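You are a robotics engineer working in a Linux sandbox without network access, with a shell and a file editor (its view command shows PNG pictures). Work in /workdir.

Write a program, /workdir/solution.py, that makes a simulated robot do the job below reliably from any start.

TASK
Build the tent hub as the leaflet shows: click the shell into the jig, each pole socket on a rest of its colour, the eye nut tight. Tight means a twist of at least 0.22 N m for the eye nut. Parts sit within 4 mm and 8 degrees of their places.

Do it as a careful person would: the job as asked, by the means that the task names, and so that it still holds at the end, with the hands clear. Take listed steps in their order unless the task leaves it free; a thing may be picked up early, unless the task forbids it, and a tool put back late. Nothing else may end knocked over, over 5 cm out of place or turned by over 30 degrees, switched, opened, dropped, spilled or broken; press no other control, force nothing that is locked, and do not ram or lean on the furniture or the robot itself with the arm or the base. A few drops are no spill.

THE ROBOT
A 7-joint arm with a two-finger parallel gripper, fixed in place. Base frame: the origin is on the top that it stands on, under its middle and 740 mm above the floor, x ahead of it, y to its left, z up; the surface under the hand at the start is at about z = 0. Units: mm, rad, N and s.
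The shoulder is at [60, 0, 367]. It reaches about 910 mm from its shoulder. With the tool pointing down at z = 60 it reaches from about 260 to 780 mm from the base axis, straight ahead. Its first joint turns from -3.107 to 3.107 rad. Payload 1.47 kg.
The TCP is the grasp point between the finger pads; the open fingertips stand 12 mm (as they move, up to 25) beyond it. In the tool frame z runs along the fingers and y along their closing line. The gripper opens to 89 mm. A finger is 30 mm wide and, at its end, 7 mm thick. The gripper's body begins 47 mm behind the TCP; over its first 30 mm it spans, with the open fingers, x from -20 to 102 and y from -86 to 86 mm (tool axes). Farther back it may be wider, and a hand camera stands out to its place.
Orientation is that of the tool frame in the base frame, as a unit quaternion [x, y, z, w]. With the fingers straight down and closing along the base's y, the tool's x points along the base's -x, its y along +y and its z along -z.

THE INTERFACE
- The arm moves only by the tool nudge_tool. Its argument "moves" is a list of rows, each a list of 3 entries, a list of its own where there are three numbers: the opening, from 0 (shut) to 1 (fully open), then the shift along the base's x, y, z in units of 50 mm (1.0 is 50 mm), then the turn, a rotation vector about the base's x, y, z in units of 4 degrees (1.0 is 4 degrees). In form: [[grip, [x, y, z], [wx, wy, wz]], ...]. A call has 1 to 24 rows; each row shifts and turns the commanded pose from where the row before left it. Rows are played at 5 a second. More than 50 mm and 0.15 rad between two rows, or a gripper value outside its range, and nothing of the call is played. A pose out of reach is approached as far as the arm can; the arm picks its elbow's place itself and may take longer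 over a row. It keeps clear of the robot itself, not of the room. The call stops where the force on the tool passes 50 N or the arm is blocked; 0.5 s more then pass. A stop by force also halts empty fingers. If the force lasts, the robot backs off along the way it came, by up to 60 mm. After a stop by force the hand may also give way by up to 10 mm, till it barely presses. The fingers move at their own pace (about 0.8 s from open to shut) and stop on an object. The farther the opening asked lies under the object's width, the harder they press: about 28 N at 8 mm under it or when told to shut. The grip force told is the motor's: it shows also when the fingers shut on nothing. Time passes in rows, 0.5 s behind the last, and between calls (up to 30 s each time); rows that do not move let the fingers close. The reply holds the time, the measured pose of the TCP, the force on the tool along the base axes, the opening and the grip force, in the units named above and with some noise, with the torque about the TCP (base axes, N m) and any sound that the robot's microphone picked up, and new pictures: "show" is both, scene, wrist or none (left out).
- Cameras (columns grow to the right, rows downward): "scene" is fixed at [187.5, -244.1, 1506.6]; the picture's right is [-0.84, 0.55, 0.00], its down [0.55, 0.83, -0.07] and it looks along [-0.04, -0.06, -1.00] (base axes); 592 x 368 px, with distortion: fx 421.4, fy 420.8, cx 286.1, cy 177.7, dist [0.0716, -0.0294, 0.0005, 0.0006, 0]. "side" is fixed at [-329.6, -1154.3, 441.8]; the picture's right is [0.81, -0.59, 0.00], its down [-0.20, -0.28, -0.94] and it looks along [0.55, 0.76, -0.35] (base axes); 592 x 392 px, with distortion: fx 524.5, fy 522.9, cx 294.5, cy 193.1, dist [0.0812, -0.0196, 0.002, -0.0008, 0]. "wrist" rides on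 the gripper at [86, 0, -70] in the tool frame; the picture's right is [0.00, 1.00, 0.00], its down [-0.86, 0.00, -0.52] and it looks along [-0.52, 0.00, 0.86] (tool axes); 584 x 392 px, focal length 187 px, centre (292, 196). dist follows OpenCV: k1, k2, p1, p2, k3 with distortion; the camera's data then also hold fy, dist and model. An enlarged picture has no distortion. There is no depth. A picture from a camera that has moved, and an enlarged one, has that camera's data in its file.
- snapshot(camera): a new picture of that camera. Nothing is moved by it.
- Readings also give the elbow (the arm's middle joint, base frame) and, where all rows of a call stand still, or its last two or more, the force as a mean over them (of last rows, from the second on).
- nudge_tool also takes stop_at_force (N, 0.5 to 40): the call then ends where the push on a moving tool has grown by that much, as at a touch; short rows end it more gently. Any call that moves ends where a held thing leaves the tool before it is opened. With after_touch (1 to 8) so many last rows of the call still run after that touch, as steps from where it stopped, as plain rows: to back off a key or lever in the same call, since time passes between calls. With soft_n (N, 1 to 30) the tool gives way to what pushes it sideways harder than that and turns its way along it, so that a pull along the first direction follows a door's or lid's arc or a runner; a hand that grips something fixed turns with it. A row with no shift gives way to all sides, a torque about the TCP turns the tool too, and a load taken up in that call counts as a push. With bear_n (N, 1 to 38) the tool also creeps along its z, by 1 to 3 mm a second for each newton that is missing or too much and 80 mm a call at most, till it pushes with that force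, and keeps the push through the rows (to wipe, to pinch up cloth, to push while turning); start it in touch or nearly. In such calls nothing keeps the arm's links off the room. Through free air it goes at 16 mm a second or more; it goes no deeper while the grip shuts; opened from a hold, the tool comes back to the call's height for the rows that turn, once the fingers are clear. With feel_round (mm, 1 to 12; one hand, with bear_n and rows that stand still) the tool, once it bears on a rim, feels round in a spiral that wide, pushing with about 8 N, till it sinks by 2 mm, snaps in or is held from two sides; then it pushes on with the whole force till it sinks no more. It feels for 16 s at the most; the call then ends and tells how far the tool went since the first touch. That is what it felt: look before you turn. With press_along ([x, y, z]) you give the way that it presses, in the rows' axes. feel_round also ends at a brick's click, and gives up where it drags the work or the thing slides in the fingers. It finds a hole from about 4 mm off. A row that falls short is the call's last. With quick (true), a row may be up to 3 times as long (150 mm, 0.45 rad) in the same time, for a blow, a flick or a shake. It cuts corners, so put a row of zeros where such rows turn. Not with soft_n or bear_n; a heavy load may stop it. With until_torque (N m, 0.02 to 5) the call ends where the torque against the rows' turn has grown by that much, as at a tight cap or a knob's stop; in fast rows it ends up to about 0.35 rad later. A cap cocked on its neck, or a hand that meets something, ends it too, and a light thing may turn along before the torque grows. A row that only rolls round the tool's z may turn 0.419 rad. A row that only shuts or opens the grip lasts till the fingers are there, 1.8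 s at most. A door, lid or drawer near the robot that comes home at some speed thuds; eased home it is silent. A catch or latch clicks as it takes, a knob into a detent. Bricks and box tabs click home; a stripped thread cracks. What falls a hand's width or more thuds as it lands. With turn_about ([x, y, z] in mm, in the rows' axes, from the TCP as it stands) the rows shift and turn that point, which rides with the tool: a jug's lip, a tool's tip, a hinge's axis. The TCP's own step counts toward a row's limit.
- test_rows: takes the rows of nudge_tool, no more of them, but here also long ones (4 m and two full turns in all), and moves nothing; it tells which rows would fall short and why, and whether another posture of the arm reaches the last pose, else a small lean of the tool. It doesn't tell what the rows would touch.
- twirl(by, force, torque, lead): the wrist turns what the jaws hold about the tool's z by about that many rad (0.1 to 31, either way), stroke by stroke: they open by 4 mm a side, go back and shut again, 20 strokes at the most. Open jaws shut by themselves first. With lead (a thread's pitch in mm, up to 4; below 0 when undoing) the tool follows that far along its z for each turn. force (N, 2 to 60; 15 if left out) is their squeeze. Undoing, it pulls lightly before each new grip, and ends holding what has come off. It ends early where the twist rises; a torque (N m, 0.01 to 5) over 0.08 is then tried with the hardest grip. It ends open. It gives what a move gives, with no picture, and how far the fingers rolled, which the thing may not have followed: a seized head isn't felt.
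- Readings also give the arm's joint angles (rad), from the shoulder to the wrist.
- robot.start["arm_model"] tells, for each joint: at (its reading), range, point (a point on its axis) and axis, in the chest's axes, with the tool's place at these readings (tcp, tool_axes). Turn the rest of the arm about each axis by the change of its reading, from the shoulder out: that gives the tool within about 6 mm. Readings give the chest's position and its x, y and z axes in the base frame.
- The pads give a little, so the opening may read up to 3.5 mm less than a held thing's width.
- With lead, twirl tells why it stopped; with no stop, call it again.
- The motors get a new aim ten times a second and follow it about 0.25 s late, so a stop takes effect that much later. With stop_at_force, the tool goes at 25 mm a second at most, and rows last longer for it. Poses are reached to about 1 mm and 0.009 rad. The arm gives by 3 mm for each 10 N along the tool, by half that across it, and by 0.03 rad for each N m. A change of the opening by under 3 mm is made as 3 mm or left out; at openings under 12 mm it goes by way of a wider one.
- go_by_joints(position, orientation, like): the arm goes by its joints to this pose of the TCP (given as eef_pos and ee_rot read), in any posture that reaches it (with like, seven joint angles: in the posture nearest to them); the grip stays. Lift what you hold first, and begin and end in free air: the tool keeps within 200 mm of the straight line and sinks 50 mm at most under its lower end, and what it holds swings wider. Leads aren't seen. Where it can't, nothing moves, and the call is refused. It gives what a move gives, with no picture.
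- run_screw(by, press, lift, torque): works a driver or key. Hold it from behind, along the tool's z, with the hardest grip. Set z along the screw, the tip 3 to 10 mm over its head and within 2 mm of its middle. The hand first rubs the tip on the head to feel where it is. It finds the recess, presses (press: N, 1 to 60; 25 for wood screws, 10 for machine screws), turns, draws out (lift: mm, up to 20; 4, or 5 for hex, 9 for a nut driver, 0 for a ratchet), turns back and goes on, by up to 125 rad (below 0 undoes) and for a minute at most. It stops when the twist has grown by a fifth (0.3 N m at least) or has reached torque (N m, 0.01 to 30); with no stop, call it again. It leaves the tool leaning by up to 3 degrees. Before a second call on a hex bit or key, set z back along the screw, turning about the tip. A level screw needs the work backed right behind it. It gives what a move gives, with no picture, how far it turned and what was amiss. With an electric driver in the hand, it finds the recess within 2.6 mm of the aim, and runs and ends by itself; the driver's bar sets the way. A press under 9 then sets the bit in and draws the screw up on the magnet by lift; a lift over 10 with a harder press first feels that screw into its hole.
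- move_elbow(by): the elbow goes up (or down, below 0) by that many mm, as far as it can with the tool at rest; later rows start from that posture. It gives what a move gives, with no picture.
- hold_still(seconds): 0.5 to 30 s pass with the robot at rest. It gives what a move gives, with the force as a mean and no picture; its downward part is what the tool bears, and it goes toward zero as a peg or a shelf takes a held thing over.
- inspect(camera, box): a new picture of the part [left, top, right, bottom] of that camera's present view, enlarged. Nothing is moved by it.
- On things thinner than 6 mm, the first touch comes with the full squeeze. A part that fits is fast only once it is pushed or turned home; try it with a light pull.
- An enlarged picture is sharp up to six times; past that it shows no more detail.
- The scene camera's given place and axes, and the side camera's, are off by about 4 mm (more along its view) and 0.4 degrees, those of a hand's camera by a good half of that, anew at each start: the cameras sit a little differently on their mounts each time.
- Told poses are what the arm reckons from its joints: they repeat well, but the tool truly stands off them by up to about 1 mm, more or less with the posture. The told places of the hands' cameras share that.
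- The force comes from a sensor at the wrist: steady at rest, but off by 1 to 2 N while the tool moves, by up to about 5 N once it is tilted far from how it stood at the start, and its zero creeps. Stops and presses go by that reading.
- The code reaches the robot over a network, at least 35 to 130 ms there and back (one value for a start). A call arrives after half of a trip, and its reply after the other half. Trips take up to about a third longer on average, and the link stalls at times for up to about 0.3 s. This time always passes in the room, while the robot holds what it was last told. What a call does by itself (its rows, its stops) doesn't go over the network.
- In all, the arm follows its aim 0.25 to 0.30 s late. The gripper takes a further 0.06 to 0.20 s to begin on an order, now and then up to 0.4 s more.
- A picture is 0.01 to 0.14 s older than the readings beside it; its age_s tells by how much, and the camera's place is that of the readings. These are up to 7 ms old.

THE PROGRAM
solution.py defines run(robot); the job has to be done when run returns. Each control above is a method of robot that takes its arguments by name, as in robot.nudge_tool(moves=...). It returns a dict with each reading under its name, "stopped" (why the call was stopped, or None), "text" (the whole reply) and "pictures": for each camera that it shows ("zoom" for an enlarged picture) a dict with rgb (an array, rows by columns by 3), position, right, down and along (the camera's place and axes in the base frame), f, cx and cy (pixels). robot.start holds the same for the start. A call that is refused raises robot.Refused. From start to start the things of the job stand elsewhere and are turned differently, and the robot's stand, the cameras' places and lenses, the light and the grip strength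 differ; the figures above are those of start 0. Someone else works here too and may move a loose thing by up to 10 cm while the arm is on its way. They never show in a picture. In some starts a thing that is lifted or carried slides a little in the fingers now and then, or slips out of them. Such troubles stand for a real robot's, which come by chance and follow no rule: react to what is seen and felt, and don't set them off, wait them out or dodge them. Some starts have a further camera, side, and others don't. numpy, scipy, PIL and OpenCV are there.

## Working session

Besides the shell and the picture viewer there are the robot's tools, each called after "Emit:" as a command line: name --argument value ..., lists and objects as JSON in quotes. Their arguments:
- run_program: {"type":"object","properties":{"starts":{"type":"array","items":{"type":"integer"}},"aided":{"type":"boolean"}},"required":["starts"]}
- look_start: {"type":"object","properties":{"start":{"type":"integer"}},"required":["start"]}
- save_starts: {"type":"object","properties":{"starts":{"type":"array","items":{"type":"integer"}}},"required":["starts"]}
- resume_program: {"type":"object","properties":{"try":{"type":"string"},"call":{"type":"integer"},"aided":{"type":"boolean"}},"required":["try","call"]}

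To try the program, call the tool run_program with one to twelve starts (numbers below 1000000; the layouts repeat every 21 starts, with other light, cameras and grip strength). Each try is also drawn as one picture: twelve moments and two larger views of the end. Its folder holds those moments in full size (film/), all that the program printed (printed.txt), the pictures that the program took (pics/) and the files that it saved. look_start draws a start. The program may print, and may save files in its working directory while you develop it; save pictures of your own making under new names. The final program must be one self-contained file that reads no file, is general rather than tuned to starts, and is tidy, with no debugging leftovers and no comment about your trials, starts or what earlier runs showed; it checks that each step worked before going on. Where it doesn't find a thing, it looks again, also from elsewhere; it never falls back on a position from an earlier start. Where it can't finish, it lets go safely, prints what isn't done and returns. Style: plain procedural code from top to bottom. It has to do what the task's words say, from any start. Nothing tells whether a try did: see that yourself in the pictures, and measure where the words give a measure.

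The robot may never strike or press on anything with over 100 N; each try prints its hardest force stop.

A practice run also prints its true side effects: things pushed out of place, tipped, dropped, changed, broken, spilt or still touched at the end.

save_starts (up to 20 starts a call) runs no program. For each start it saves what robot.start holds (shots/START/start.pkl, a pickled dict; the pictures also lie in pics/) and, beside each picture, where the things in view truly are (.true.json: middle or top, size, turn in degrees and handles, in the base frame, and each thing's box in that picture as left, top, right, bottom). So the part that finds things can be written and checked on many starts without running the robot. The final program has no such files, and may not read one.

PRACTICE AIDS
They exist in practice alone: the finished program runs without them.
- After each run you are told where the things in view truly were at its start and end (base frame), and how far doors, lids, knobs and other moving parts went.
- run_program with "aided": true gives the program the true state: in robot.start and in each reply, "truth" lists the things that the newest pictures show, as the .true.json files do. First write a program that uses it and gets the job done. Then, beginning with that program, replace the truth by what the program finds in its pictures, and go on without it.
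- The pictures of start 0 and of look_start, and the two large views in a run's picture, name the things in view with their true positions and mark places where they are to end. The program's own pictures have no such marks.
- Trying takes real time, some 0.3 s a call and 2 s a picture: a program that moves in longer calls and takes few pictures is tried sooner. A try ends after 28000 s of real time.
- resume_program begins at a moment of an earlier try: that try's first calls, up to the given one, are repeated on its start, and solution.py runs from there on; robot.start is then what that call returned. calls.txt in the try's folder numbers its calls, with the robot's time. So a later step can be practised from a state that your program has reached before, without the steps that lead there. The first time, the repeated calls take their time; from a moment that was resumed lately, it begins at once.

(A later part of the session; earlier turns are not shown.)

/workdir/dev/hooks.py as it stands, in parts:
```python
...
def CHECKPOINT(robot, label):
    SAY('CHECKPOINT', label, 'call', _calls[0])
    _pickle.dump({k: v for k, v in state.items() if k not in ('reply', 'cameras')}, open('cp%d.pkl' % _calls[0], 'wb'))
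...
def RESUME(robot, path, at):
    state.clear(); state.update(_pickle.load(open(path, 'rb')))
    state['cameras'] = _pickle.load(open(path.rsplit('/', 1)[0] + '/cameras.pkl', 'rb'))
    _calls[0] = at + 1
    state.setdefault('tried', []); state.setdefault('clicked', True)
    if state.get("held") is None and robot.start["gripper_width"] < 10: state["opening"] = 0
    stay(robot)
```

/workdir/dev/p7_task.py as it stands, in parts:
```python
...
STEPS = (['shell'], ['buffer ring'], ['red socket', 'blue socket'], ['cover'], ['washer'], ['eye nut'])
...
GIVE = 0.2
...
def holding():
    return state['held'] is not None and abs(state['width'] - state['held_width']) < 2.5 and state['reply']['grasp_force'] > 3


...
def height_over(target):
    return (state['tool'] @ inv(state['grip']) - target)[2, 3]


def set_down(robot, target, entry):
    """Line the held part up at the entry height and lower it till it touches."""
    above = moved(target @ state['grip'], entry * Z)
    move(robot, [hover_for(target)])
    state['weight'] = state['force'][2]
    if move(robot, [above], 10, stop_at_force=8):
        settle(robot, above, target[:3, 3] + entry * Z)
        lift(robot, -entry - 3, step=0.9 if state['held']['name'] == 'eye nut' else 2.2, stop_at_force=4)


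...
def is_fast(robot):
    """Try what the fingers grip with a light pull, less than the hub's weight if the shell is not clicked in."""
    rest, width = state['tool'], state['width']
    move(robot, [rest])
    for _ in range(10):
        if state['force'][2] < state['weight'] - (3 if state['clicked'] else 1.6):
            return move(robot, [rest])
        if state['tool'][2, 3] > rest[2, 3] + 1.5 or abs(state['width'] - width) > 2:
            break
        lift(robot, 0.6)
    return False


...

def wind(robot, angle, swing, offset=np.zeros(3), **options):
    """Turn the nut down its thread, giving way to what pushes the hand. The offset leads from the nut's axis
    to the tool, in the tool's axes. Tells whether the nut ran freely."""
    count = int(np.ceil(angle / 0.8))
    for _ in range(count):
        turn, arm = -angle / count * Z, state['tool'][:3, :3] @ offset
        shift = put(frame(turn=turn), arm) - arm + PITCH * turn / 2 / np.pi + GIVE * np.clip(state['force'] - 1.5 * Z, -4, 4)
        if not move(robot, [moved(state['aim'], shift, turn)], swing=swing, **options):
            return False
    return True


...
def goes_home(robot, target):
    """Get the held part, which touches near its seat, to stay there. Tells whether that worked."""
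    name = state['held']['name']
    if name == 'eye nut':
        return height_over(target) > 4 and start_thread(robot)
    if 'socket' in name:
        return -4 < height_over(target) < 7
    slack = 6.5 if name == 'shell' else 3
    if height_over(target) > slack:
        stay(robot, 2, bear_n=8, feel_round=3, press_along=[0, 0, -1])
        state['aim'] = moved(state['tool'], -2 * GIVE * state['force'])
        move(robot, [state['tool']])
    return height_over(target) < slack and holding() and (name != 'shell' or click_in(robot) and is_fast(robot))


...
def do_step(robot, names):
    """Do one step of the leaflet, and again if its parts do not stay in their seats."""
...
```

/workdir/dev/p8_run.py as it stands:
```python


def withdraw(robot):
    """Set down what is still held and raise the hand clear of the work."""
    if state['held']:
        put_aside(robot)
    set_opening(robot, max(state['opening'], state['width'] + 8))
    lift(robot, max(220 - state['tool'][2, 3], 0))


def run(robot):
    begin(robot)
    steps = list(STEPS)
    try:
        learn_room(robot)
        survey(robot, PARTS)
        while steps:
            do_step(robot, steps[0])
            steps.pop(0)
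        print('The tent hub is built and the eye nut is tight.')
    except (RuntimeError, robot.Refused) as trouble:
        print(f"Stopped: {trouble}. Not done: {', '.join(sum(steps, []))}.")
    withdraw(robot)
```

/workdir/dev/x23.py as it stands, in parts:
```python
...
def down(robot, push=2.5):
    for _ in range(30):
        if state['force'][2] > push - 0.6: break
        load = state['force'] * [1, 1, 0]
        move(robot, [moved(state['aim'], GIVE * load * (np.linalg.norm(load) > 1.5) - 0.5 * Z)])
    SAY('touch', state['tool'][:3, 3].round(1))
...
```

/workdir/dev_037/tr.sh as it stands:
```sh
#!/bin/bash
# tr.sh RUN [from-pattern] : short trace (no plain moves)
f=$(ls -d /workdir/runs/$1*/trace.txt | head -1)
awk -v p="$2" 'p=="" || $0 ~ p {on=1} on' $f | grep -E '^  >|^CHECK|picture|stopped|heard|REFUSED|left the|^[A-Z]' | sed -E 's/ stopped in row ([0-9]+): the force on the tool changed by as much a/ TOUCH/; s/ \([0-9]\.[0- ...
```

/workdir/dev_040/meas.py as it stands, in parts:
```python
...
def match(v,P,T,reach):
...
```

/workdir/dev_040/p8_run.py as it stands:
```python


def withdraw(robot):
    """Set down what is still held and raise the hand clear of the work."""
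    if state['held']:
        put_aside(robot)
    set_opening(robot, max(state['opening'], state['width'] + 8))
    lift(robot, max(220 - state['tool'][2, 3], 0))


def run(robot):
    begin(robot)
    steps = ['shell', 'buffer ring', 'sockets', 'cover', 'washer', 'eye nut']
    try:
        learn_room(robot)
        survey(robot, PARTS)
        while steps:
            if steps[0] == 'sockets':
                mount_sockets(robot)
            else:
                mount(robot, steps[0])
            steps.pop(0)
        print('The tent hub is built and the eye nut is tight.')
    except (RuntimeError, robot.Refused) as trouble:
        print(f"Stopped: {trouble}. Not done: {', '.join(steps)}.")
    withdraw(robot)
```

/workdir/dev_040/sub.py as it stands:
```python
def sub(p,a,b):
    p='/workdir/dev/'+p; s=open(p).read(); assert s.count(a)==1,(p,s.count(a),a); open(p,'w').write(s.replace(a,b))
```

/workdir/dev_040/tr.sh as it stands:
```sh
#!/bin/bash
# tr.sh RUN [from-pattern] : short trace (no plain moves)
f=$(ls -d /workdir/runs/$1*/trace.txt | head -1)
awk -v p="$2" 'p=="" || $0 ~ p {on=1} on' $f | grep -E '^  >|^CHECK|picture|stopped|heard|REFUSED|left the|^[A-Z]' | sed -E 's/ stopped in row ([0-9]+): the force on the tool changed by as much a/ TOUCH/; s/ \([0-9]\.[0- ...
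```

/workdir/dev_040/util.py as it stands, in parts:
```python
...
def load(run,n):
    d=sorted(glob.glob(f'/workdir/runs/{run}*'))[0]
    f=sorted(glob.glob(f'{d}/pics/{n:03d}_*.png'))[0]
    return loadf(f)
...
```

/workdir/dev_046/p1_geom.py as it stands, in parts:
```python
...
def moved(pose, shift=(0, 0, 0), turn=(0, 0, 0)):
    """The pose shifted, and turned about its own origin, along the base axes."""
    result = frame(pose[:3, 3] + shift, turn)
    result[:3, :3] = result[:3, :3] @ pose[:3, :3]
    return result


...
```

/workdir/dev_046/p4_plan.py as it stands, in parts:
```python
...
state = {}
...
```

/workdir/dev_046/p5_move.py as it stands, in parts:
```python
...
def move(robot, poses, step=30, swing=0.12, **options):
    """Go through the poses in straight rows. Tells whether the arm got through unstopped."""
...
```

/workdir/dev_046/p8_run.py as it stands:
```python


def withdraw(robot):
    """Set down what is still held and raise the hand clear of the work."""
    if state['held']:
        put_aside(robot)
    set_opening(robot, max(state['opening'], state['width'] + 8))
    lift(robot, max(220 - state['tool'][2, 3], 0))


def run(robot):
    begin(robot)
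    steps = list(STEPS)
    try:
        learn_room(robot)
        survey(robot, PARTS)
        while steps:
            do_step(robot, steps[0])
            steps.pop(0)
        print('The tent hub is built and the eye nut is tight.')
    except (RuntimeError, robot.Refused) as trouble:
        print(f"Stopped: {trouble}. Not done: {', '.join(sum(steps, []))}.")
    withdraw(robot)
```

```bash
cd /workdir; W=170 dev/tr.sh 050_start94 | sed -n 1,75p | cut -c1-170; cat dev/hooks.py | head -120
```

```text
[p0] [p1] [p2] [p3] [p4] [p5] [p6] [p7]   > learn_room jig [ 522.7 -112.6    0. ] tilt 0.0 yaw 14.8 fix [ 1.7 -0.9  4.6] ['blue socket', 'blue socket', 'blue socket', 're
[p8] [p9]   > adopt red socket [ 345.4 -229.     9. ] tilt 89.7 yaw 26.1 | blue socket [233.   74.1  17. ] tilt 89.7 yaw 59.6 | red socket [198.5  94.4  17. ] tilt 89.7 y
[p10]   > adopt blue socket [394.6 169.5   9. ] tilt 89.9 yaw 121.2 | blue socket [482.9  82.6   9. ] tilt 89.9 yaw -102.1 | blue socket [164.  114.5  16.9] tilt 89.9 yaw
[p11]   > adopt  best left: [(-0.16, 'eye nut', array([147., 134.,  15.])), (-0.16, 'eye nut', array([145., 132.,  15.]))]
[p12]   > adopt  best left: [(-0.16, 'eye nut', array([147., 134.,  15.])), (-0.16, 'eye nut', array([145., 132.,  15.]))]
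[p13]   > adopt washer [ 422.1 -290.5   -0.1] tilt 0.2 yaw -0.1 best left: [(-0.16, 'eye nut', array([147., 134.,  15.])), (-0.16, 'eye nut', array([145., 132.,  15.]))]
[p14]   > adopt  best left: [(-0.16, 'eye nut', array([147., 134.,  15.])), (-0.16, 'eye nut', array([145., 132.,  15.]))]
[p15]   > adopt buffer ring [ 556.8 -277.8   -0.1] tilt 0.4 yaw 0.0 | cover [ 706.1 -388.1    0. ] tilt 0.2 yaw -0.1 best left: [(-0.16, 'eye nut', array([ 732., -186.,  
[p16]   > adopt shell [ 729.  -162.4    0. ] tilt 0.2 yaw 9.6 | eye nut [ 859.4 -210.3   15. ] tilt 76.1 yaw 146.1 best left: []
  > adopt  best left: []
  > survey missing [] (38.7s)
  > plan_pick shell seat cost 1.8 [ 728.9 -162.6   58.3] tilt 0.1 yaw -100.4 op 25.8
CHECKPOINT handle shell call 27
  > plan_pick shell seat cost 1.8 [ 728.9 -162.6   58.3] tilt 0.1 yaw -100.4 op 25.8
[p17]   > refit shell q 0.12 [ 728.5 -162.4    0. ] tilt 0.2 yaw 10.3 moved [-0.5  0.   0. ]
  > pick shell seat False
[p18] [p19] [p20]   > refit eye nut q 0.47 [ 859.5 -211.    15. ] tilt 76.1 yaw 142.3 moved [ 0.1 -0.7  0. ]
  > refit eye nut q 0.46 [ 858.9 -209.9   15. ] tilt 76.1 yaw 145.3 moved [-0.5  0.4  0. ]
  > locate shell mark 0.13 [ 707.5 -217.4    0.1] tilt 0.4 yaw 13.3 (32.2s)
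  > plan_pick shell seat cost 1.8 [ 707.4 -217.2   58.4] tilt 0.0 yaw -66.7 op 25.8
CHECKPOINT handle shell call 39
  > plan_pick shell seat cost 1.8 [ 707.4 -217.2   58.4] tilt 0.0 yaw -66.7 op 25.8
[p21]   > refit shell q 0.45 [ 708.5 -218.2    0.1] tilt 0.4 yaw 13.3 moved [ 1.  -0.8 -0. ]
  > plan_pick shell seat cost 0.3 [ 708.3 -218.    58.4] tilt 0.0 yaw -66.7 op 25.8
  > pick shell seat True
48 go_by   t153 [ 589.9 -141.8  120.2] F [0.1, 0.4, -0.6] T -0.01 w 0.0 22.7 [-0.25  0.56 -0.02  1.92  0.03  0.67  0.86] the held thing left the tool; the commanded pose 
[p22] [p23] [p24]   > refit red socket q 0.44 [ 346.2 -226.4    9. ] tilt 89.7 yaw 25.4 moved [ 0.8  2.6 -0. ]
  > refit blue socket q 0.48 [484.1  83.1   9. ] tilt 89.8 yaw -102.6 moved [ 1.2  0.5 -0. ]
  > refit washer q 0.58 [ 421.1 -291.8   -0.1] tilt 0.2 yaw 0.4 moved [-1.  -1.3 -0. ]
  > refit washer q 0.61 [ 421.  -290.8   -0.1] tilt 0.2 yaw -0.3 moved [-1.1 -0.2 -0. ]
  > refit buffer ring q 0.58 [ 556.7 -279.    -0.1] tilt 0.4 yaw -1.5 moved [-0.1 -1.2 -0. ]
  > refit buffer ring q 0.62 [ 556.5 -278.3   -0.1] tilt 0.4 yaw -0.1 moved [-0.4 -0.5 -0. ]
  > locate shell mark 0.12 [ 671.1 -132.9    2. ] tilt 6.7 yaw -22.7 (32.4s)
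  > plan_pick shell seat cost 1.8 [ 675.8 -134.3   60.1] tilt 0.4 yaw -12.7 op 25.8
CHECKPOINT handle shell call 58
  > plan_pick shell seat cost 1.8 [ 675.8 -134.3   60.1] tilt 0.4 yaw -12.7 op 25.8
[p25]   > refit shell q 0.47 [ 672.  -132.7    2. ] tilt 6.7 yaw -22.7 moved [ 0.9  0.2 -0. ]
  > refit buffer ring q 0.69 [ 555.4 -278.8   -0.1] tilt 0.4 yaw 1.9 moved [-1.  -0.5 -0. ]
  > plan_pick shell seat cost 0.3 [ 676.6 -134.1   60.1] tilt 0.4 yaw -12.6 op 25.8
  > pick shell seat True
[p26]   > examine_held shell True [-4.9 -0.  59.2] change [-0.3 -0.   1.4] turn [-0.  0. -0.] q [0.42 0.54 0.44 0.35]
71 nudge 10 {'stop_at_force': 4} t220 [ 522.6 -112.6   69.4] F [0.4, 0.0, 1.0] T 0.0 w 13.6 27.7  TOUCH 
  > set_down left 5.5 part [ 523.2 -112.9    9.7] tilt 0.2 yaw -45.1 target [ 522.7 -112.6    4.2] tilt 0.0 yaw -45.2
80 nudge 1  t228 [ 522.7 -112.3   67.9] F [-3.5, 1.2, 23.0] T -0.02 w 13.6 28.0   heard: snap
  > plan_pick buffer ring seat cost 3.7 [ 555.6 -278.7   33.1] tilt 0.4 yaw -78.1 op 48
CHECKPOINT handle buffer ring call 88
  > plan_pick buffer ring seat cost 3.7 [ 555.6 -278.7   33.1] tilt 0.4 yaw -78.1 op 48
[p27]   > refit buffer ring q 0.68 [ 557.6 -277.8   -0.1] tilt 0.4 yaw 1.6 moved [ 2.2  1.  -0. ]
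  > plan_pick buffer ring seat cost 2.2 [ 557.8 -277.7   33.1] tilt 0.4 yaw -78.4 op 48
  > pick buffer ring seat True
[p28]   > examine_held buffer ring True [-0.7 -0.  33.2] change [ 0. -0. -0.] turn [ 0. -0.  0.] q [0.33 0.68 0.67 0.55]
105 nudge 24 {'stop_at_force': 4} t262 [ 524.9 -114.1   82.9] F [0.5, -0.1, -0.5] T 0.0 w 35.6 8.3  stopped in row 15: the force on the tool changed by as much  
  > set_down left 22.6 part [ 523.2 -112.8   49.3] tilt 0.3 yaw 29.8 target [ 523.2 -112.7   26.7] tilt 0.0 yaw 29.8
106 nudge 2 {'bear_n': 8, 'feel_round': 3, 'press_along': array([ 0,  0, -1])} t265 [ 524.4 -113.6   57.9] F [0.2, 0.5, 0.7] T 0.0 w 35.6 7.8  stopped in row 2: it sank a
[p29]   > in_place buffer ring True q 0.75 off [-0.1 -0.6  0. ] turn [ 0.1  0.1 -0. ]
[p30]   > in_place buffer ring True q 0.72 off [-0.2 -0.1  0. ] turn [ 0.1  0.4 -0. ]
  > plan_pick red socket seat cost 2.6 [ 350.7 -224.3   27.2] tilt 0.0 yaw 25.4 op 29.8
  > plan_pick red socket seat cost 6.4 [203.6 103.2  39.5] tilt 28.0 yaw 59.5 op 29.8
CHECKPOINT handle red socket call 113
  > plan_pick red socket seat cost 2.6 [ 350.7 -224.3   27.2] tilt 0.0 yaw 25.4 op 29.8
[p31]   > refit red socket q 0.54 [ 347.4 -227.8    9. ] tilt 89.7 yaw 26.2 moved [ 1.2 -1.4 -0. ]
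  > refit washer q 0.65 [ 423.1 -291.7   -0.1] tilt 0.2 yaw -0.3 moved [ 2.1 -0.9 -0. ]
  > plan_pick red socket seat cost 1.1 [ 351.9 -225.6   27.2] tilt 0.0 yaw 26.2 op 29.8
  > pick red socket seat True
[p32]   > examine_held red socket True [-5.2  0.  18.5] change [ 0. -0.  0.] turn [-0.   0.   0.2] q [0.37 0.6  0.41 0.49]
126 nudge 13 {'stop_at_force': 4} t298 [ 505.  -186.    45.6] F [0.7, 0.2, 0.5] T 0.01 w 18.0 18.4  stopped in row 13: the force on the tool changed by as much  
  > set_down left 0.8 part [ 505.1 -179.8   26.8] tilt 88.8 yaw -105.1 target [ 505.1 -179.2   26. ] tilt 88.5 yaw -105.2
[p33]   > in_place red socket True q 0.50 off [ 0.7 -0.3 -0. ] turn [-0.3  0.1 -0.2]
  > plan_pick red socket seat cost 7.3 [203.6 103.2  39.5] tilt 28.0 yaw 59.5 op 29.8
CHECKPOINT handle red socket call 129
  > plan_pick red socket seat cost 7.3 [203.6 103.2  39.5] tilt 28.0 yaw 59.5 op 29.8
[p34]   > refit red socket q 0.53 [199.7  94.6  17. ] tilt 89.7 yaw 59.6 moved [ 1.2  0.2 -0. ]
  > refit socket rest q 0.41 [254.1  67.2   0. ] tilt 0.0 yaw -30.6 moved [ 0.7 -0.9 -0. ]
  > refit blue socket q 0.55 [234.4  74.3  17. ] tilt 89.7 yaw 59.5 moved [1.4 0.2 0. ]
  > refit blue socket q 0.49 [165.1 115.2  16.9] tilt 89.9 yaw 59.8 moved [ 1.   0.6 -0. ]


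# ---- development hooks
import pickle as _pickle, time as _time, re as _re
_LOG = []
_calls = [0]
_truth = {}
_say = open('trace.txt', 'w')
def SAY(*a): print(*a, file=_say, flush=True)
def _p(pose): return '%s tilt %.1f yaw %.1f' % (pose[:3, 3].round(1), np.arccos(np.clip(abs(pose[2, 2]), 0, 1)) / DEG, heading(pose[:3, 0] if abs(pose[2,2])>.7 else pose[:3, 2]) / DEG)
_NAMES = {'hub shell': 'shell', 'hub cover': 'cover', 'thick washer': 'washer', 'red pole socket': 'red socket', 'blue pole socket': 'blue socket'}
def TRUTH():
    for t in state['things']: SAY('   thing', t['name'], _p(t['pose']), t.get('mark', ''))
def CHECKPOINT(robot, label):
    SAY('CHECKPOINT', label, 'call', _calls[0])
    _pickle.dump({k: v for k, v in state.items() if k not in ('reply', 'cameras')}, open('cp%d.pkl' % _calls[0], 'wb'))
class _Robot:
    def __init__(self, robot): self.r = robot; self.start = robot.start; self.Refused = robot.Refused
    def __getattr__(self, name):
        def call(**kw):
            _calls[0] += 1; _after()
            try: r = getattr(self.r, name)(**kw)
            except self.r.Refused as e:
                SAY(_calls[0], name, 'REFUSED', e); _calls[0] -= 1; raise
            if 'eef_pos' in r:
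                extra = [l for l in r['text'].split('\n') if not _re.match(r"time_s|eef_pos|ee_rot|contact_f|torque:|gripper_w|grasp_f|joint|elbow|chest|stopped in|truth", l)]
                opts = {k: (np.round(v, 2) if np.ndim(v) else round(v, 2)) for k, v in kw.items() if k not in ('moves', 'position', 'orientation', 'like')}
                SAY(_calls[0], name[:5], len(kw.get('moves', [])) or '', opts or '', 't%.0f' % r['time_s'], np.array(r['eef_pos']), 'F', r['contact_force'], 'T', r['torque'][2], 'w', r['gripper_width'], r['grasp_force'],
                    np.round(r['joint angles'], 2) if name == 'go_by_joints' else '', (r['stopped'] or '')[:60], ' | '.join(extra)[:300])
            for t in r.get('truth', []) if isinstance(r.get('truth'), list) else []:
                _truth.setdefault('all', {})[(t['name'], tuple(t['centre']))] = t
            if 'truth' in r: _truth['last'] = r['truth']
            return r
        return call
def _things(): return [dict(name=t['name'], pose=t['pose'].copy(), seated=t.get('seated'), held=t is state['held']) for t in state['things']]
def _after():
    if _LOG and 'after' not in _LOG[-1]: _LOG[-1]['after'] = dict(things=_things(), grip=state.get('grip'))
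_take = take
def take(robot, camera, centre, zoom):
    v = _take(robot, camera, centre, zoom)
    _LOG.append(dict(camera=camera, call=_calls[0], tool=state['tool'].copy(), width=state['width'], pose=v['pose'].copy(), fix=state['fix'][camera].copy(),
                     f=v['f'], centre=v['centre'], joints=state['joints'], things=_things(),
                     held=state['held'] and state['held']['name'], grip=state.get('grip'), truth=_truth.get('last')))
    SAY(_calls[0], 'picture', len(_LOG) - 1, camera, 'zoom %.1f' % zoom)
    return v
def _wrap(name, before=None, after=None):
    f = globals()[name]
    def g(*a, **k):
        t0 = _time.process_time(); b = before(*a, **k) if before else None
        r = f(*a, **k)
        s = after(r, b, *a, **k) if after else ''
        if s is not None: SAY('  >', name, s, '(%.1fs)' % (_time.process_time() - t0))
        return r
    globals()[name] = g
_wrap('refit', None, lambda r, b, view, thing, reach: '%s q %.2f %s moved %s' % (thing['name'], r[1], _p(r[0]), (r[0] - thing['pose'])[:3, 3].round(1)))
_wrap('examine_held', lambda robot: inv(state['grip']), lambda r, b, robot: '%s %s %s change %s turn %s q %s' % (state['held']['name'], r, inv(state['grip'])[:3, 3].round(1), gap(b, inv(state['grip']))[0].round(1), (gap(b, inv(state['grip']))[1] / DEG).round(1), np.round([_qs[-11], max(_qs[-11:-2]), *_qs[-2:]], 2)))
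def _slide(b):
    name = state['held']['name']; out = ''
    for t in _truth.get('last') or []:
        mid = middle_of(name, state['tool'] @ b) if name != 'eye nut' else put(state['tool'] @ b, 25.7 * Z)
        if _NAMES.get(t['name'], t['name']) == name and np.linalg.norm(np.array(t['centre']) - mid) < 45:
            d = np.array(t['centre']) - mid
            out += ' TRUE d %s tool %s tilt %s tooltilt %.0f' % (d.round(1), (d @ state['tool'][:3, :3]).round(1), t.get('tilt'), np.arccos(-state['tool'][2, 2]) / DEG)
    return out
_wrap('examine_held', lambda robot: inv(state['grip']), lambda r, b, robot: _slide(b) or None)
_wrap('tighten', None, lambda r, b, robot, axis: 'end %s' % r.round(1))
_wrap('plan_pick', None, lambda r, b, thing, errand: '%s %s cost %.1f %s op %s' % (thing['name'], errand, r[0], r[1] is not None and _p(r[1]), r[3]))
_wrap('route', None, lambda r, b, *a: 'NONE' if r is None else None)
_wrap('survey', None, lambda r, b, *a: 'missing %s' % missing())
_wrap('locate', None, lambda r, b, views, name, c: '%s mark %.2f %s' % (name, r[0], r[2] is not None and _p(r[2])))
_wrap('learn_room', None, lambda r, b, robot: 'jig %s fix %s %s' % (_p(jig_pose()), state['fix']['wrist'][:3, 3].round(1), state['rests']))
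_wrap('in_place', None, lambda r, b, robot, thing, seat: '%s %s q %.2f off %s turn %s' % (thing['name'], r, _lastfit[1], gap(seat, _lastfit[0])[0].round(1), (gap(seat, _lastfit[0])[1] / DEG).round(1)))
_wrap('set_down', None, lambda r, b, robot, target, entry: 'left %.1f part %s target %s' % (height_over(target), _p(state['tool'] @ inv(state['grip'])), _p(target)))
_wrap('adopt', lambda s, l: list(state['things']), lambda r, b, s, l: ' | '.join('%s %s' % (t['name'], _p(t['pose'])) for t in state['things'] if not any(t is o for o in b)) + ' best left: %s' % [(round(m, 2), n, p[:3, 3].round()) for m, n, p in sorted(s, key=lambda x: -x[0]) if n in missing() and not overlaps(n, p)][:2])
_wrap('handle', lambda robot, thing, errand: CHECKPOINT(robot, 'handle ' + thing['name']), lambda *a: None)
_wrap('pick', None, lambda r, b, robot, thing, errand: '%s %s %s' % (thing['name'], errand, r))
_wrap('plan_push', None, lambda r, b, thing: '%s %s' % (thing['name'], r and (_p(r[0]), r[2][:3, 3].round())))
_lastfit = [None, 0]; _qs = []
_fit = fit
def fit(*a):
    _lastfit[:] = _fit(*a); _qs.append(_lastfit[1]); return tuple(_lastfit)
_lastq = [0]
_quality = quality
def quality(*a):
    _lastq[0] = _quality(*a); return _lastq[0]
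_run = run
def run(robot):
    np.set_printoptions(precision=2, suppress=True, linewidth=200, legacy='1.25')
    try:
        _run(_Robot(robot))
    finally:
        _pickle.dump(state.get('cameras'), open('cameras.pkl', 'wb'))
        _after()
        _pickle.dump(dict(log=_LOG, state={k: v for k, v in state.items() if k not in ('cameras', 'reply')}), open('log.pkl', 'wb'))
def RESUME(robot, path, at):
    state.clear(); state.update(_pickle.load(open(path, 'rb')))
    state['cameras'] = _pickle.load(open(path.rsplit('/', 1)[0] + '/cameras.pkl', 'rb'))
    _calls[0] = at + 1
    state.setdefault('tried', []); state.setdefault('clicked', True)
    if state.get("held") is None and robot.start["gripper_width"] < 10: state["opening"] = 0
    stay(robot)
```

```bash
cd /workdir; cat dev/x12.py; cat dev/resume.txt; cat dev/build.sh; sed -n 146,152p runs/050_start94/calls.txt | cut -c1-150; grep -E "^(148|149|150) " runs/050_start94/trace.txt | cut -c1-150;  sed -n 126,132p runs/050_start95/calls.txt | cut -c1-150; grep -E "^(128|129|130) " runs/050_start95/trace.txt | cut -c1-150; cat dev/sub.py
python3 - <<'E'
import glob,re,collections
for run in sorted(glob.glob('/workdir/runs/0[345]*/trace.txt')):
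    L=open(run).read().split('\n'); name=None; hs=[]
    for l in L:
        if l.startswith('CHECKPOINT'): name=l
        m=re.match(r'  > set_down left (\S+) .*target \[ *\S+ +\S+ +(\S+?) *\]',l)
        if m and name and 'socket' in name and m.group(2)=='26.': hs.append(float(m.group(1)))
    bad=[h for h in hs if h>4]
    if bad: print(run.split('/')[3],len(hs),bad[:12])
E
```

```text
def run(robot):
    import glob, os
    r = robot.hold_still(seconds=0.5)
    wanted = [l.split() for l in open('/workdir/dev/resume.txt') if l.strip()]
    def off(w):
        s = _pickle.load(open('/workdir/runs/%s/cp%s.pkl' % tuple(w[:2]), 'rb'))
        return np.abs(s['joints'] - r['joint angles']).max()
    w = min(wanted, key=off); print('resume', w, off(w))
    RESUME(robot, '/workdir/runs/%s/cp%s.pkl' % tuple(w[:2]), int(w[2]))
    assert off(w) < 0.06
    steps = list(STEPS)
    if len(w) > 3: steps = steps[:int(w[3])]
    while all(sum(bool(t.get('seated')) for t in things_named(n)) == PARTS[n][0] for n in steps[0]): steps.pop(0)
    for step in steps:
        do_step(robot, step)
    CHECKPOINT(robot, 'done')
    print('done')
031_start35 268 265
033_start25 257 258
031_start30 161 161 sockets
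#!/bin/bash
# build.sh [extra files...] : core parts + extras
cd /workdir/dev; cat p1_geom.py p2_shapes.py p3_vision.py p4_plan.py p5_move.py p6_find.py p7_task.py "$@" > ../solution.py; python3 -c "import ast;ast.parse(open('/workdir/solution.py').read())"
146 332.3 s nudge_tool
147 333.4 s nudge_tool
148 335.0 s nudge_tool
149 335.1 s inspect
150 342.3 s go_by_joints
151 343.6 s nudge_tool
152 343.7 s inspect
148 nudge 5  t335 [ 447.1 -131.2  107.5] F [0.3, -0.7, -0.6] T 0.06 w 26.0 0.0   
149 picture 36 wrist zoom 2.6
150 go_by   t342 [393.  172.8  85.4] F [0.6, -0.1, -0.1] T 0.01 w 26.0 0.1 [ 0.48  0.26 -0.    2.59 -0.    0.29  1.51]  
126 296.0 s nudge_tool
127 297.0 s nudge_tool
128 298.6 s nudge_tool
129 298.7 s inspect
130 304.7 s nudge_tool
131 308.5 s go_by_joints
132 309.4 s nudge_tool
128 nudge 5  t299 [ 431.4 -113.1  103.6] F [-0.3, -0.1, 0.1] T 0.0 w 25.9 0.0   
129 picture 32 wrist zoom 2.8
130 nudge 1  t305 [ 432.  -113.2  115. ] F [-0.6, -0.4, 0.2] T 0.0 w 30.1 0.1   
def sub(p,a,b):
    p='/workdir/dev/'+p; s=open(p).read(); assert s.count(a)==1,(p,s.count(a),a); open(p,'w').write(s.replace(a,b))
030_start0 6 [4.8]
031_start28 9 [17.1, 12.3, 16.7]
032_start35 3 [18.5, 18.3, 18.2]
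037_start26 11 [11.7, 12.0, 12.4, 13.0, 13.5]
038_start44 6 [6.4]
050_start94 68 [11.9, 12.0, 10.3, 12.5, 12.7, 12.6, 12.6, 12.6, 12.3, 13.1, 12.4, 7.2]
050_start95 22 [13.7, 13.9, 14.5, 15.2, 13.9, 14.3, 11.2, 11.5, 12.1, 13.0, 12.9, 13.2]
```

```bash
cd /workdir/dev; python3 - <<'E'
from sub import sub
sub('p7_task.py',"    state['weight'] = state['force'][2]\n","    state['tare'] = state['force']\n")
sub('p7_task.py',"state['force'][2] < state['weight'] - (3","state['force'][2] < state['tare'][2] - (3")
sub('p7_task.py','''def wind(robot, angle''','''def ease_in(robot, target):
    """Lower a socket whose neck has met an edge of its narrow slot, giving way to the side. Tells whether it is down."""
    if height_over(target) > 4:
        for _ in range(14):
            force = state['force'] - state['tare']
            if force[2] > 6 or height_over(target) < 2 or not holding():
                break
            move(robot, [moved(state['aim'], GIVE * force * [1, 1, 0] - 1.3 * Z)])
    return -4 < height_over(target) < 7


def wind(robot, angle''')
sub('p7_task.py',"        return -4 < height_over(target) < 7\n    slack","        return ease_in(robot, target)\n    slack")
E
cat > x26.py <<'E'
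def run(robot):
    r = robot.hold_still(seconds=0.5)
    wanted = [l.split() for l in open('/workdir/dev/resume.txt') if l.strip()]
    def off(w):
        s = _pickle.load(open('/workdir/runs/%s/cp%s.pkl' % tuple(w[:2]), 'rb'))
        return np.abs(s['joints'] - r['joint angles']).max()
    w = min(wanted, key=off); print('resume', w, off(w))
    RESUME(robot, '/workdir/runs/%s/cp%s.pkl' % tuple(w[:2]), int(w[2]))
    assert off(w) < 0.06
    do_step(robot, STEPS[2])
    CHECKPOINT(robot, 'done')
E
printf "050_start94 149 149\n050_start95 129 129\n" > resume.txt; ./build.sh x26.py hooks.py
```

```text
(no output)
```

Emit:
resume_program --try "050_start94" --call 149

```text
start 94: the program ran to its end; ended at 531 s after 126 calls; force stops 0; side effects: none; picture: runs/051_start94/film.png
truly, at the start (base frame, mm): buffer ring middle [558.0, -279.0, 9.0], turned -129.0 degrees; blue pole socket middle [166.0, 114.0, 17.0], turned 60.0 degrees; blue pole socket middle [484.0, 82.0, 9.0], turned -102.0 degrees; blue pole socket middle [235.0, 73.0, 17.0], turned 60.0 degrees; blue pole socket middle [395.0, 170.0, 9.0], turned 121.0 degrees; red pole socket middle [200.0, 94.0, 17.0], turned 60.0 degrees; red pole socket middle [348.0, -228.0, 9.0], turned 27.0 degrees; hub cover middle [708.0, -389.0, 9.0], turned 164.0 degrees; thick washer middle [424.0, -291.0, 4.0], turned 148.0 degrees; hub shell middle [730.0, -162.0, 33.0], turned -50.0 degrees; eye nut middle [840.0, -194.0, 9.0], turned -129.0 degrees
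truly, at the end (base frame, mm): buffer ring middle [524.0, -113.0, 26.0], turned -104.0 degrees; blue pole socket middle [475.0, -66.0, 26.0], turned 135.0 degrees; blue pole socket middle [573.0, -162.0, 26.0], turned -45.0 degrees; blue pole socket middle [590.0, -94.0, 26.0], turned 15.0 degrees; blue pole socket middle [541.0, -45.0, 26.0], turned 75.0 degrees; red pole socket middle [458.0, -132.0, 26.0], turned -165.0 degrees; red pole socket middle [506.0, -180.0, 26.0], turned -105.0 degrees; hub cover middle [708.0, -389.0, 9.0], turned 164.0 degrees; thick washer middle [424.0, -291.0, 4.0], turned 148.0 degrees; hub shell middle [523.0, -113.0, 38.0], turned -104.0 degrees; eye nut middle [840.0, -194.0, 9.0], turned -129.0 degrees; leaflet middle [689.0, 132.0, 133.0], turned -42.0 degrees; socket rest middle [254.0, 67.0, 9.0], turned -30.0 degrees
resume ['050_start94', '149', '149'] 0.002000000000000224
```

Emit:
resume_program --try "050_start95" --call 129

```text
start 95: the program ran to its end; ended at 438 s after 88 calls; force stops 0; side effects: none; picture: runs/052_start95/film.png
truly, at the start (base frame, mm): buffer ring middle [766.0, -94.0, 9.0], turned -110.0 degrees; blue pole socket middle [314.0, 301.0, 9.0], turned -60.0 degrees; blue pole socket middle [279.0, -161.0, 9.0], turned -127.0 degrees; blue pole socket middle [283.0, -18.0, 9.0], turned -111.0 degrees; blue pole socket middle [259.0, 139.0, 17.0], turned 45.0 degrees; red pole socket middle [108.0, 318.0, 9.0], turned -159.0 degrees; red pole socket middle [524.0, 131.0, 9.0], turned -22.0 degrees; hub cover middle [432.0, -377.0, 9.0], turned 47.0 degrees; thick washer middle [539.0, -280.0, 4.0], turned 170.0 degrees; hub shell middle [662.0, -216.0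, 33.0], turned -76.0 degrees; eye nut middle [373.0, -230.0, 9.0], turned 64.0 degrees; leaflet middle [684.0, 186.0, 133.0], turned -46.0 degrees; socket rest middle [247.0, 156.0, 9.0], turned -45.0 degrees
truly, at the end (base frame, mm): buffer ring middle [452.0, -42.0, 26.0], turned -70.0 degrees; blue pole socket middle [403.0, 7.0, 26.0], turned 134.0 degrees; blue pole socket middle [502.0, -90.0, 26.0], turned -45.0 degrees; blue pole socket middle [471.0, 25.0, 26.0], turned 74.0 degrees; blue pole socket middle [520.0, -23.0, 26.0], turned 15.0 degrees; red pole socket middle [387.0, -61.0, 26.0], turned -166.0 degrees; red pole socket middle [435.0, -108.0, 26.0], turned -105.0 degrees; hub cover middle [432.0, -377.0, 9.0], turned 47.0 degrees; thick washer middle [539.0, -280.0, 4.0], turned 170.0 degrees; hub shell middle [453.0, -42.0, 38.0], turned -44.0 degrees; eye nut middle [373.0, -230.0, 9.0], turned 64.0 degrees; socket rest middle [247.0, 156.0, 9.0], turned -45.0 degrees; leaflet middle [684.0, 186.0, 133.0], turned -46.0 degrees
resume ['050_start95', '129', '129'] 0.0010000000000000009
```

```bash
cd /workdir; for r in 051_start94 052_start95; do echo == $r; grep -E -A14 "set_down left (1[0-9]|[4-9])\." runs/$r/trace.txt | cut -c1-140 | head -50; grep -E "set_down|in_place" runs/$r/trace.txt | cut -c1-100; done
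```

```text
== 051_start94
  > set_down left 12.0 part [541. -46.  38.] tilt 88.5 yaw 74.7 target [541.4 -46.1  26. ] tilt 88.5 yaw 74.8 (0.0s)
165 nudge 1  t365 [543.4 -41.2  55.8] F [-0.1, 0.5, 0.7] T -0.03 w 17.7 17.5   
166 nudge 1  t366 [542.7 -41.3  53.8] F [-2.4, 0.9, 0.5] T -0.07 w 17.7 17.9   
167 nudge 1  t367 [542.9 -40.6  52.7] F [-0.9, 0.3, -0.1] T -0.04 w 18.0 17.3   
168 nudge 1  t368 [543.1 -40.4  51.5] F [-0.3, 0.5, -0.2] T -0.02 w 18.0 17.5   
169 nudge 1  t368 [543.  -40.7  50.3] F [0.6, 0.0, -0.1] T -0.01 w 18.0 17.9   
170 nudge 1  t369 [543.1 -40.6  48.8] F [0.6, 0.0, -0.5] T -0.01 w 18.0 17.4   
171 nudge 1  t370 [542.6 -40.4  47.6] F [0.6, 0.1, -0.7] T 0.0 w 18.0 17.8   
172 nudge 1  t371 [542.9 -40.7  46.4] F [0.9, 0.0, -0.8] T -0.01 w 18.0 17.9   
173 nudge 1  t372 [543.1 -40.7  45.9] F [-0.6, -0.1, 2.0] T -0.01 w 18.0 17.6   
174 nudge 1  t373 [542.9 -40.6  44.6] F [0.8, -0.1, -0.1] T 0.0 w 26.0 0.0   mean force: [0.37, -0.03, 0.45]
175 nudge 5  t374 [541.9 -40.6 102.7] F [0.8, 0.0, -0.5] T 0.0 w 26.0 0.0   
176 picture 2 wrist zoom 2.5
  > in_place blue socket True q 0.39 off [-0.9  0.8  0. ] turn [ 0.2 -0.1 -0.4] (0.0s)
  > plan_pick blue socket seat cost 5.5 [239.5  83.1  39.5] tilt 28.0 yaw 59.5 op 29.8 (0.8s)
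--
  > set_down left 11.4 part [589.8 -94.2  37.4] tilt 88.6 yaw 14.6 target [590.  -95.1  26. ] tilt 88.5 yaw 14.8 (0.0s)
213 nudge 1  t437 [600.6 -92.1  58.1] F [0.4, 1.9, -0.2] T -0.07 w 18.0 17.8   
214 nudge 1  t438 [601.3 -92.   57.2] F [0.1, 2.1, 0.1] T -0.09 w 18.0 17.8   
215 nudge 1  t439 [601.5 -91.8  56.1] F [0.7, 1.3, 0.3] T -0.06 w 18.0 17.7   
216 nudge 1  t440 [601.2 -91.8  54.4] F [1.0, 0.5, -0.6] T -0.05 w 18.0 18.1   
217 nudge 1  t440 [601.1 -92.   53.3] F [0.7, 0.5, -0.5] T -0.02 w 18.0 17.9   
218 nudge 1  t441 [600.8 -92.1  52.1] F [1.1, 0.0, -0.7] T -0.04 w 18.0 18.0   
219 nudge 1  t442 [601.1 -91.3  50.8] F [1.4, 0.0, -0.2] T -0.01 w 18.0 18.1   
220 nudge 1  t443 [601.1 -91.5  50.8] F [1.2, 0.0, 0.1] T -0.01 w 26.0 0.1   mean force: [1.32, 0.07, -0.13]
221 nudge 5  t445 [600.5 -91.1 108.3] F [1.4, 0.3, -0.4] T 0.01 w 26.0 0.0   
222 picture 8 wrist zoom 2.6
  > in_place blue socket True q 0.56 off [-0.3  1.  -0. ] turn [ 0.1 -0.5 -0.2] (0.1s)
  > plan_pick blue socket seat cost inf False op None (0.6s)
  > plan_pick blue socket shift cost 10.9 [186.5 148.1  40.8] tilt 42.2 yaw 64.2 op 29.8 (0.6s)
CHECKPOINT handle blue socket call 222
  > set_down left 12.0 part [541. -46.  38.] tilt 88.5 yaw 74.7 target [541.4 -46.1  26. ] tilt 88.5
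  > in_place blue socket True q 0.39 off [-0.9  0.8  0. ] turn [ 0.2 -0.1 -0.4] (0.0s)
  > set_down left 1.4 part [ 572.5 -161.7   27.4] tilt 88.6 yaw -45.4 target [ 571.8 -161.7   26. ] 
  > in_place blue socket True q 0.54 off [-0.1  0.2 -0. ] turn [-0.3 -0.3 -0.4] (0.1s)
  > set_down left 11.4 part [589.8 -94.2  37.4] tilt 88.6 yaw 14.6 target [590.  -95.1  26. ] tilt 8
  > in_place blue socket True q 0.56 off [-0.3  1.  -0. ] turn [ 0.1 -0.5 -0.2] (0.1s)
  > set_down left 1.7 part [474.3 -64.1  27.7] tilt 88.6 yaw 134.6 target [474.7 -63.7  26. ] tilt 8
  > in_place blue socket True q 0.54 off [-0.  -1.9 -0. ] turn [ 0.3  0.3 -0.3] (0.1s)
  > in_place red socket True q 0.49 off [-0.2 -0.7  0. ] turn [-0.3  0.1 -0.4] (0.1s)
  > in_place red socket True q 0.49 off [ 0.8 -0.8  0. ] turn [-0.1  0.4 -0.2] (0.1s)
  > in_place blue socket True q 0.48 off [-0.8  0.8  0. ] turn [ 0.  -0.1 -0. ] (0.1s)
  > in_place blue socket True q 0.49 off [-0.5  1.5  0. ] turn [ 0.3 -0.1 -0. ] (0.1s)
  > in_place blue socket True q 0.49 off [-0.6  0.5  0. ] turn [-0.1 -0.1 -0.6] (0.1s)
  > in_place blue socket True q 0.53 off [-0.  -1.5  0. ] turn [ 0.4  0.4 -0.2] (0.1s)
== 052_start95
  > set_down left 2.2 part [402.6   5.9  28.2] tilt 88.5 yaw 134.5 target [403.3   7.   26. ] tilt 8
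  > in_place blue socket True q 0.50 off [-0.8 -0.6  0.1] turn [ 0.4  0.3 -0.9] (0.0s)
  > set_down left 1.3 part [500.7 -91.2  27.3] tilt 88.5 yaw -45.2 target [500.4 -91.   26. ] tilt 8
  > in_place blue socket True q 0.49 off [0.4 0.3 0. ] turn [-0.3 -0.3 -0.1] (0.0s)
  > set_down left 1.7 part [470.   24.3  27.6] tilt 88.4 yaw 74.6 target [470.   24.5  26. ] tilt 88
  > in_place blue socket True q 0.46 off [0.5 0.2 0. ] turn [ 0.4 -0.1 -1. ] (0.1s)
  > set_down left 1.0 part [520.  -24.5  27. ] tilt 88.6 yaw 14.6 target [518.6 -24.5  26. ] tilt 88
  > in_place blue socket True q 0.57 off [ 0.7  0.2 -0. ] turn [ 0.1 -0.4  0.1] (0.0s)
  > in_place red socket True q 0.52 off [0.7 0.9 0. ] turn [-0.3  0.1 -0.3] (0.1s)
  > in_place red socket True q 0.51 off [ 1.1 -1.1  0. ] turn [-0.1  0.4 -0.9] (0.1s)
  > in_place blue socket True q 0.49 off [0.4 1.1 0. ] turn [ 0.2 -0.1 -0.4] (0.1s)
  > in_place blue socket True q 0.52 off [-0.2  0.9  0. ] turn [-0.1 -0.1 -0.3] (0.1s)
  > in_place blue socket True q 0.53 off [-0.8  0.2  0. ] turn [ 0.4  0.3 -0.7] (0.1s)
  > in_place blue socket True q 0.55 off [0.9 0.7 0. ] turn [ 0.  -0.2  0. ] (0.1s)
```

```bash
cd /workdir/dev; ./build.sh p8_run.py hooks.py; rm -rf ../dev_053; cp -r ../dev ../dev_053
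```

```text
(no output)
```

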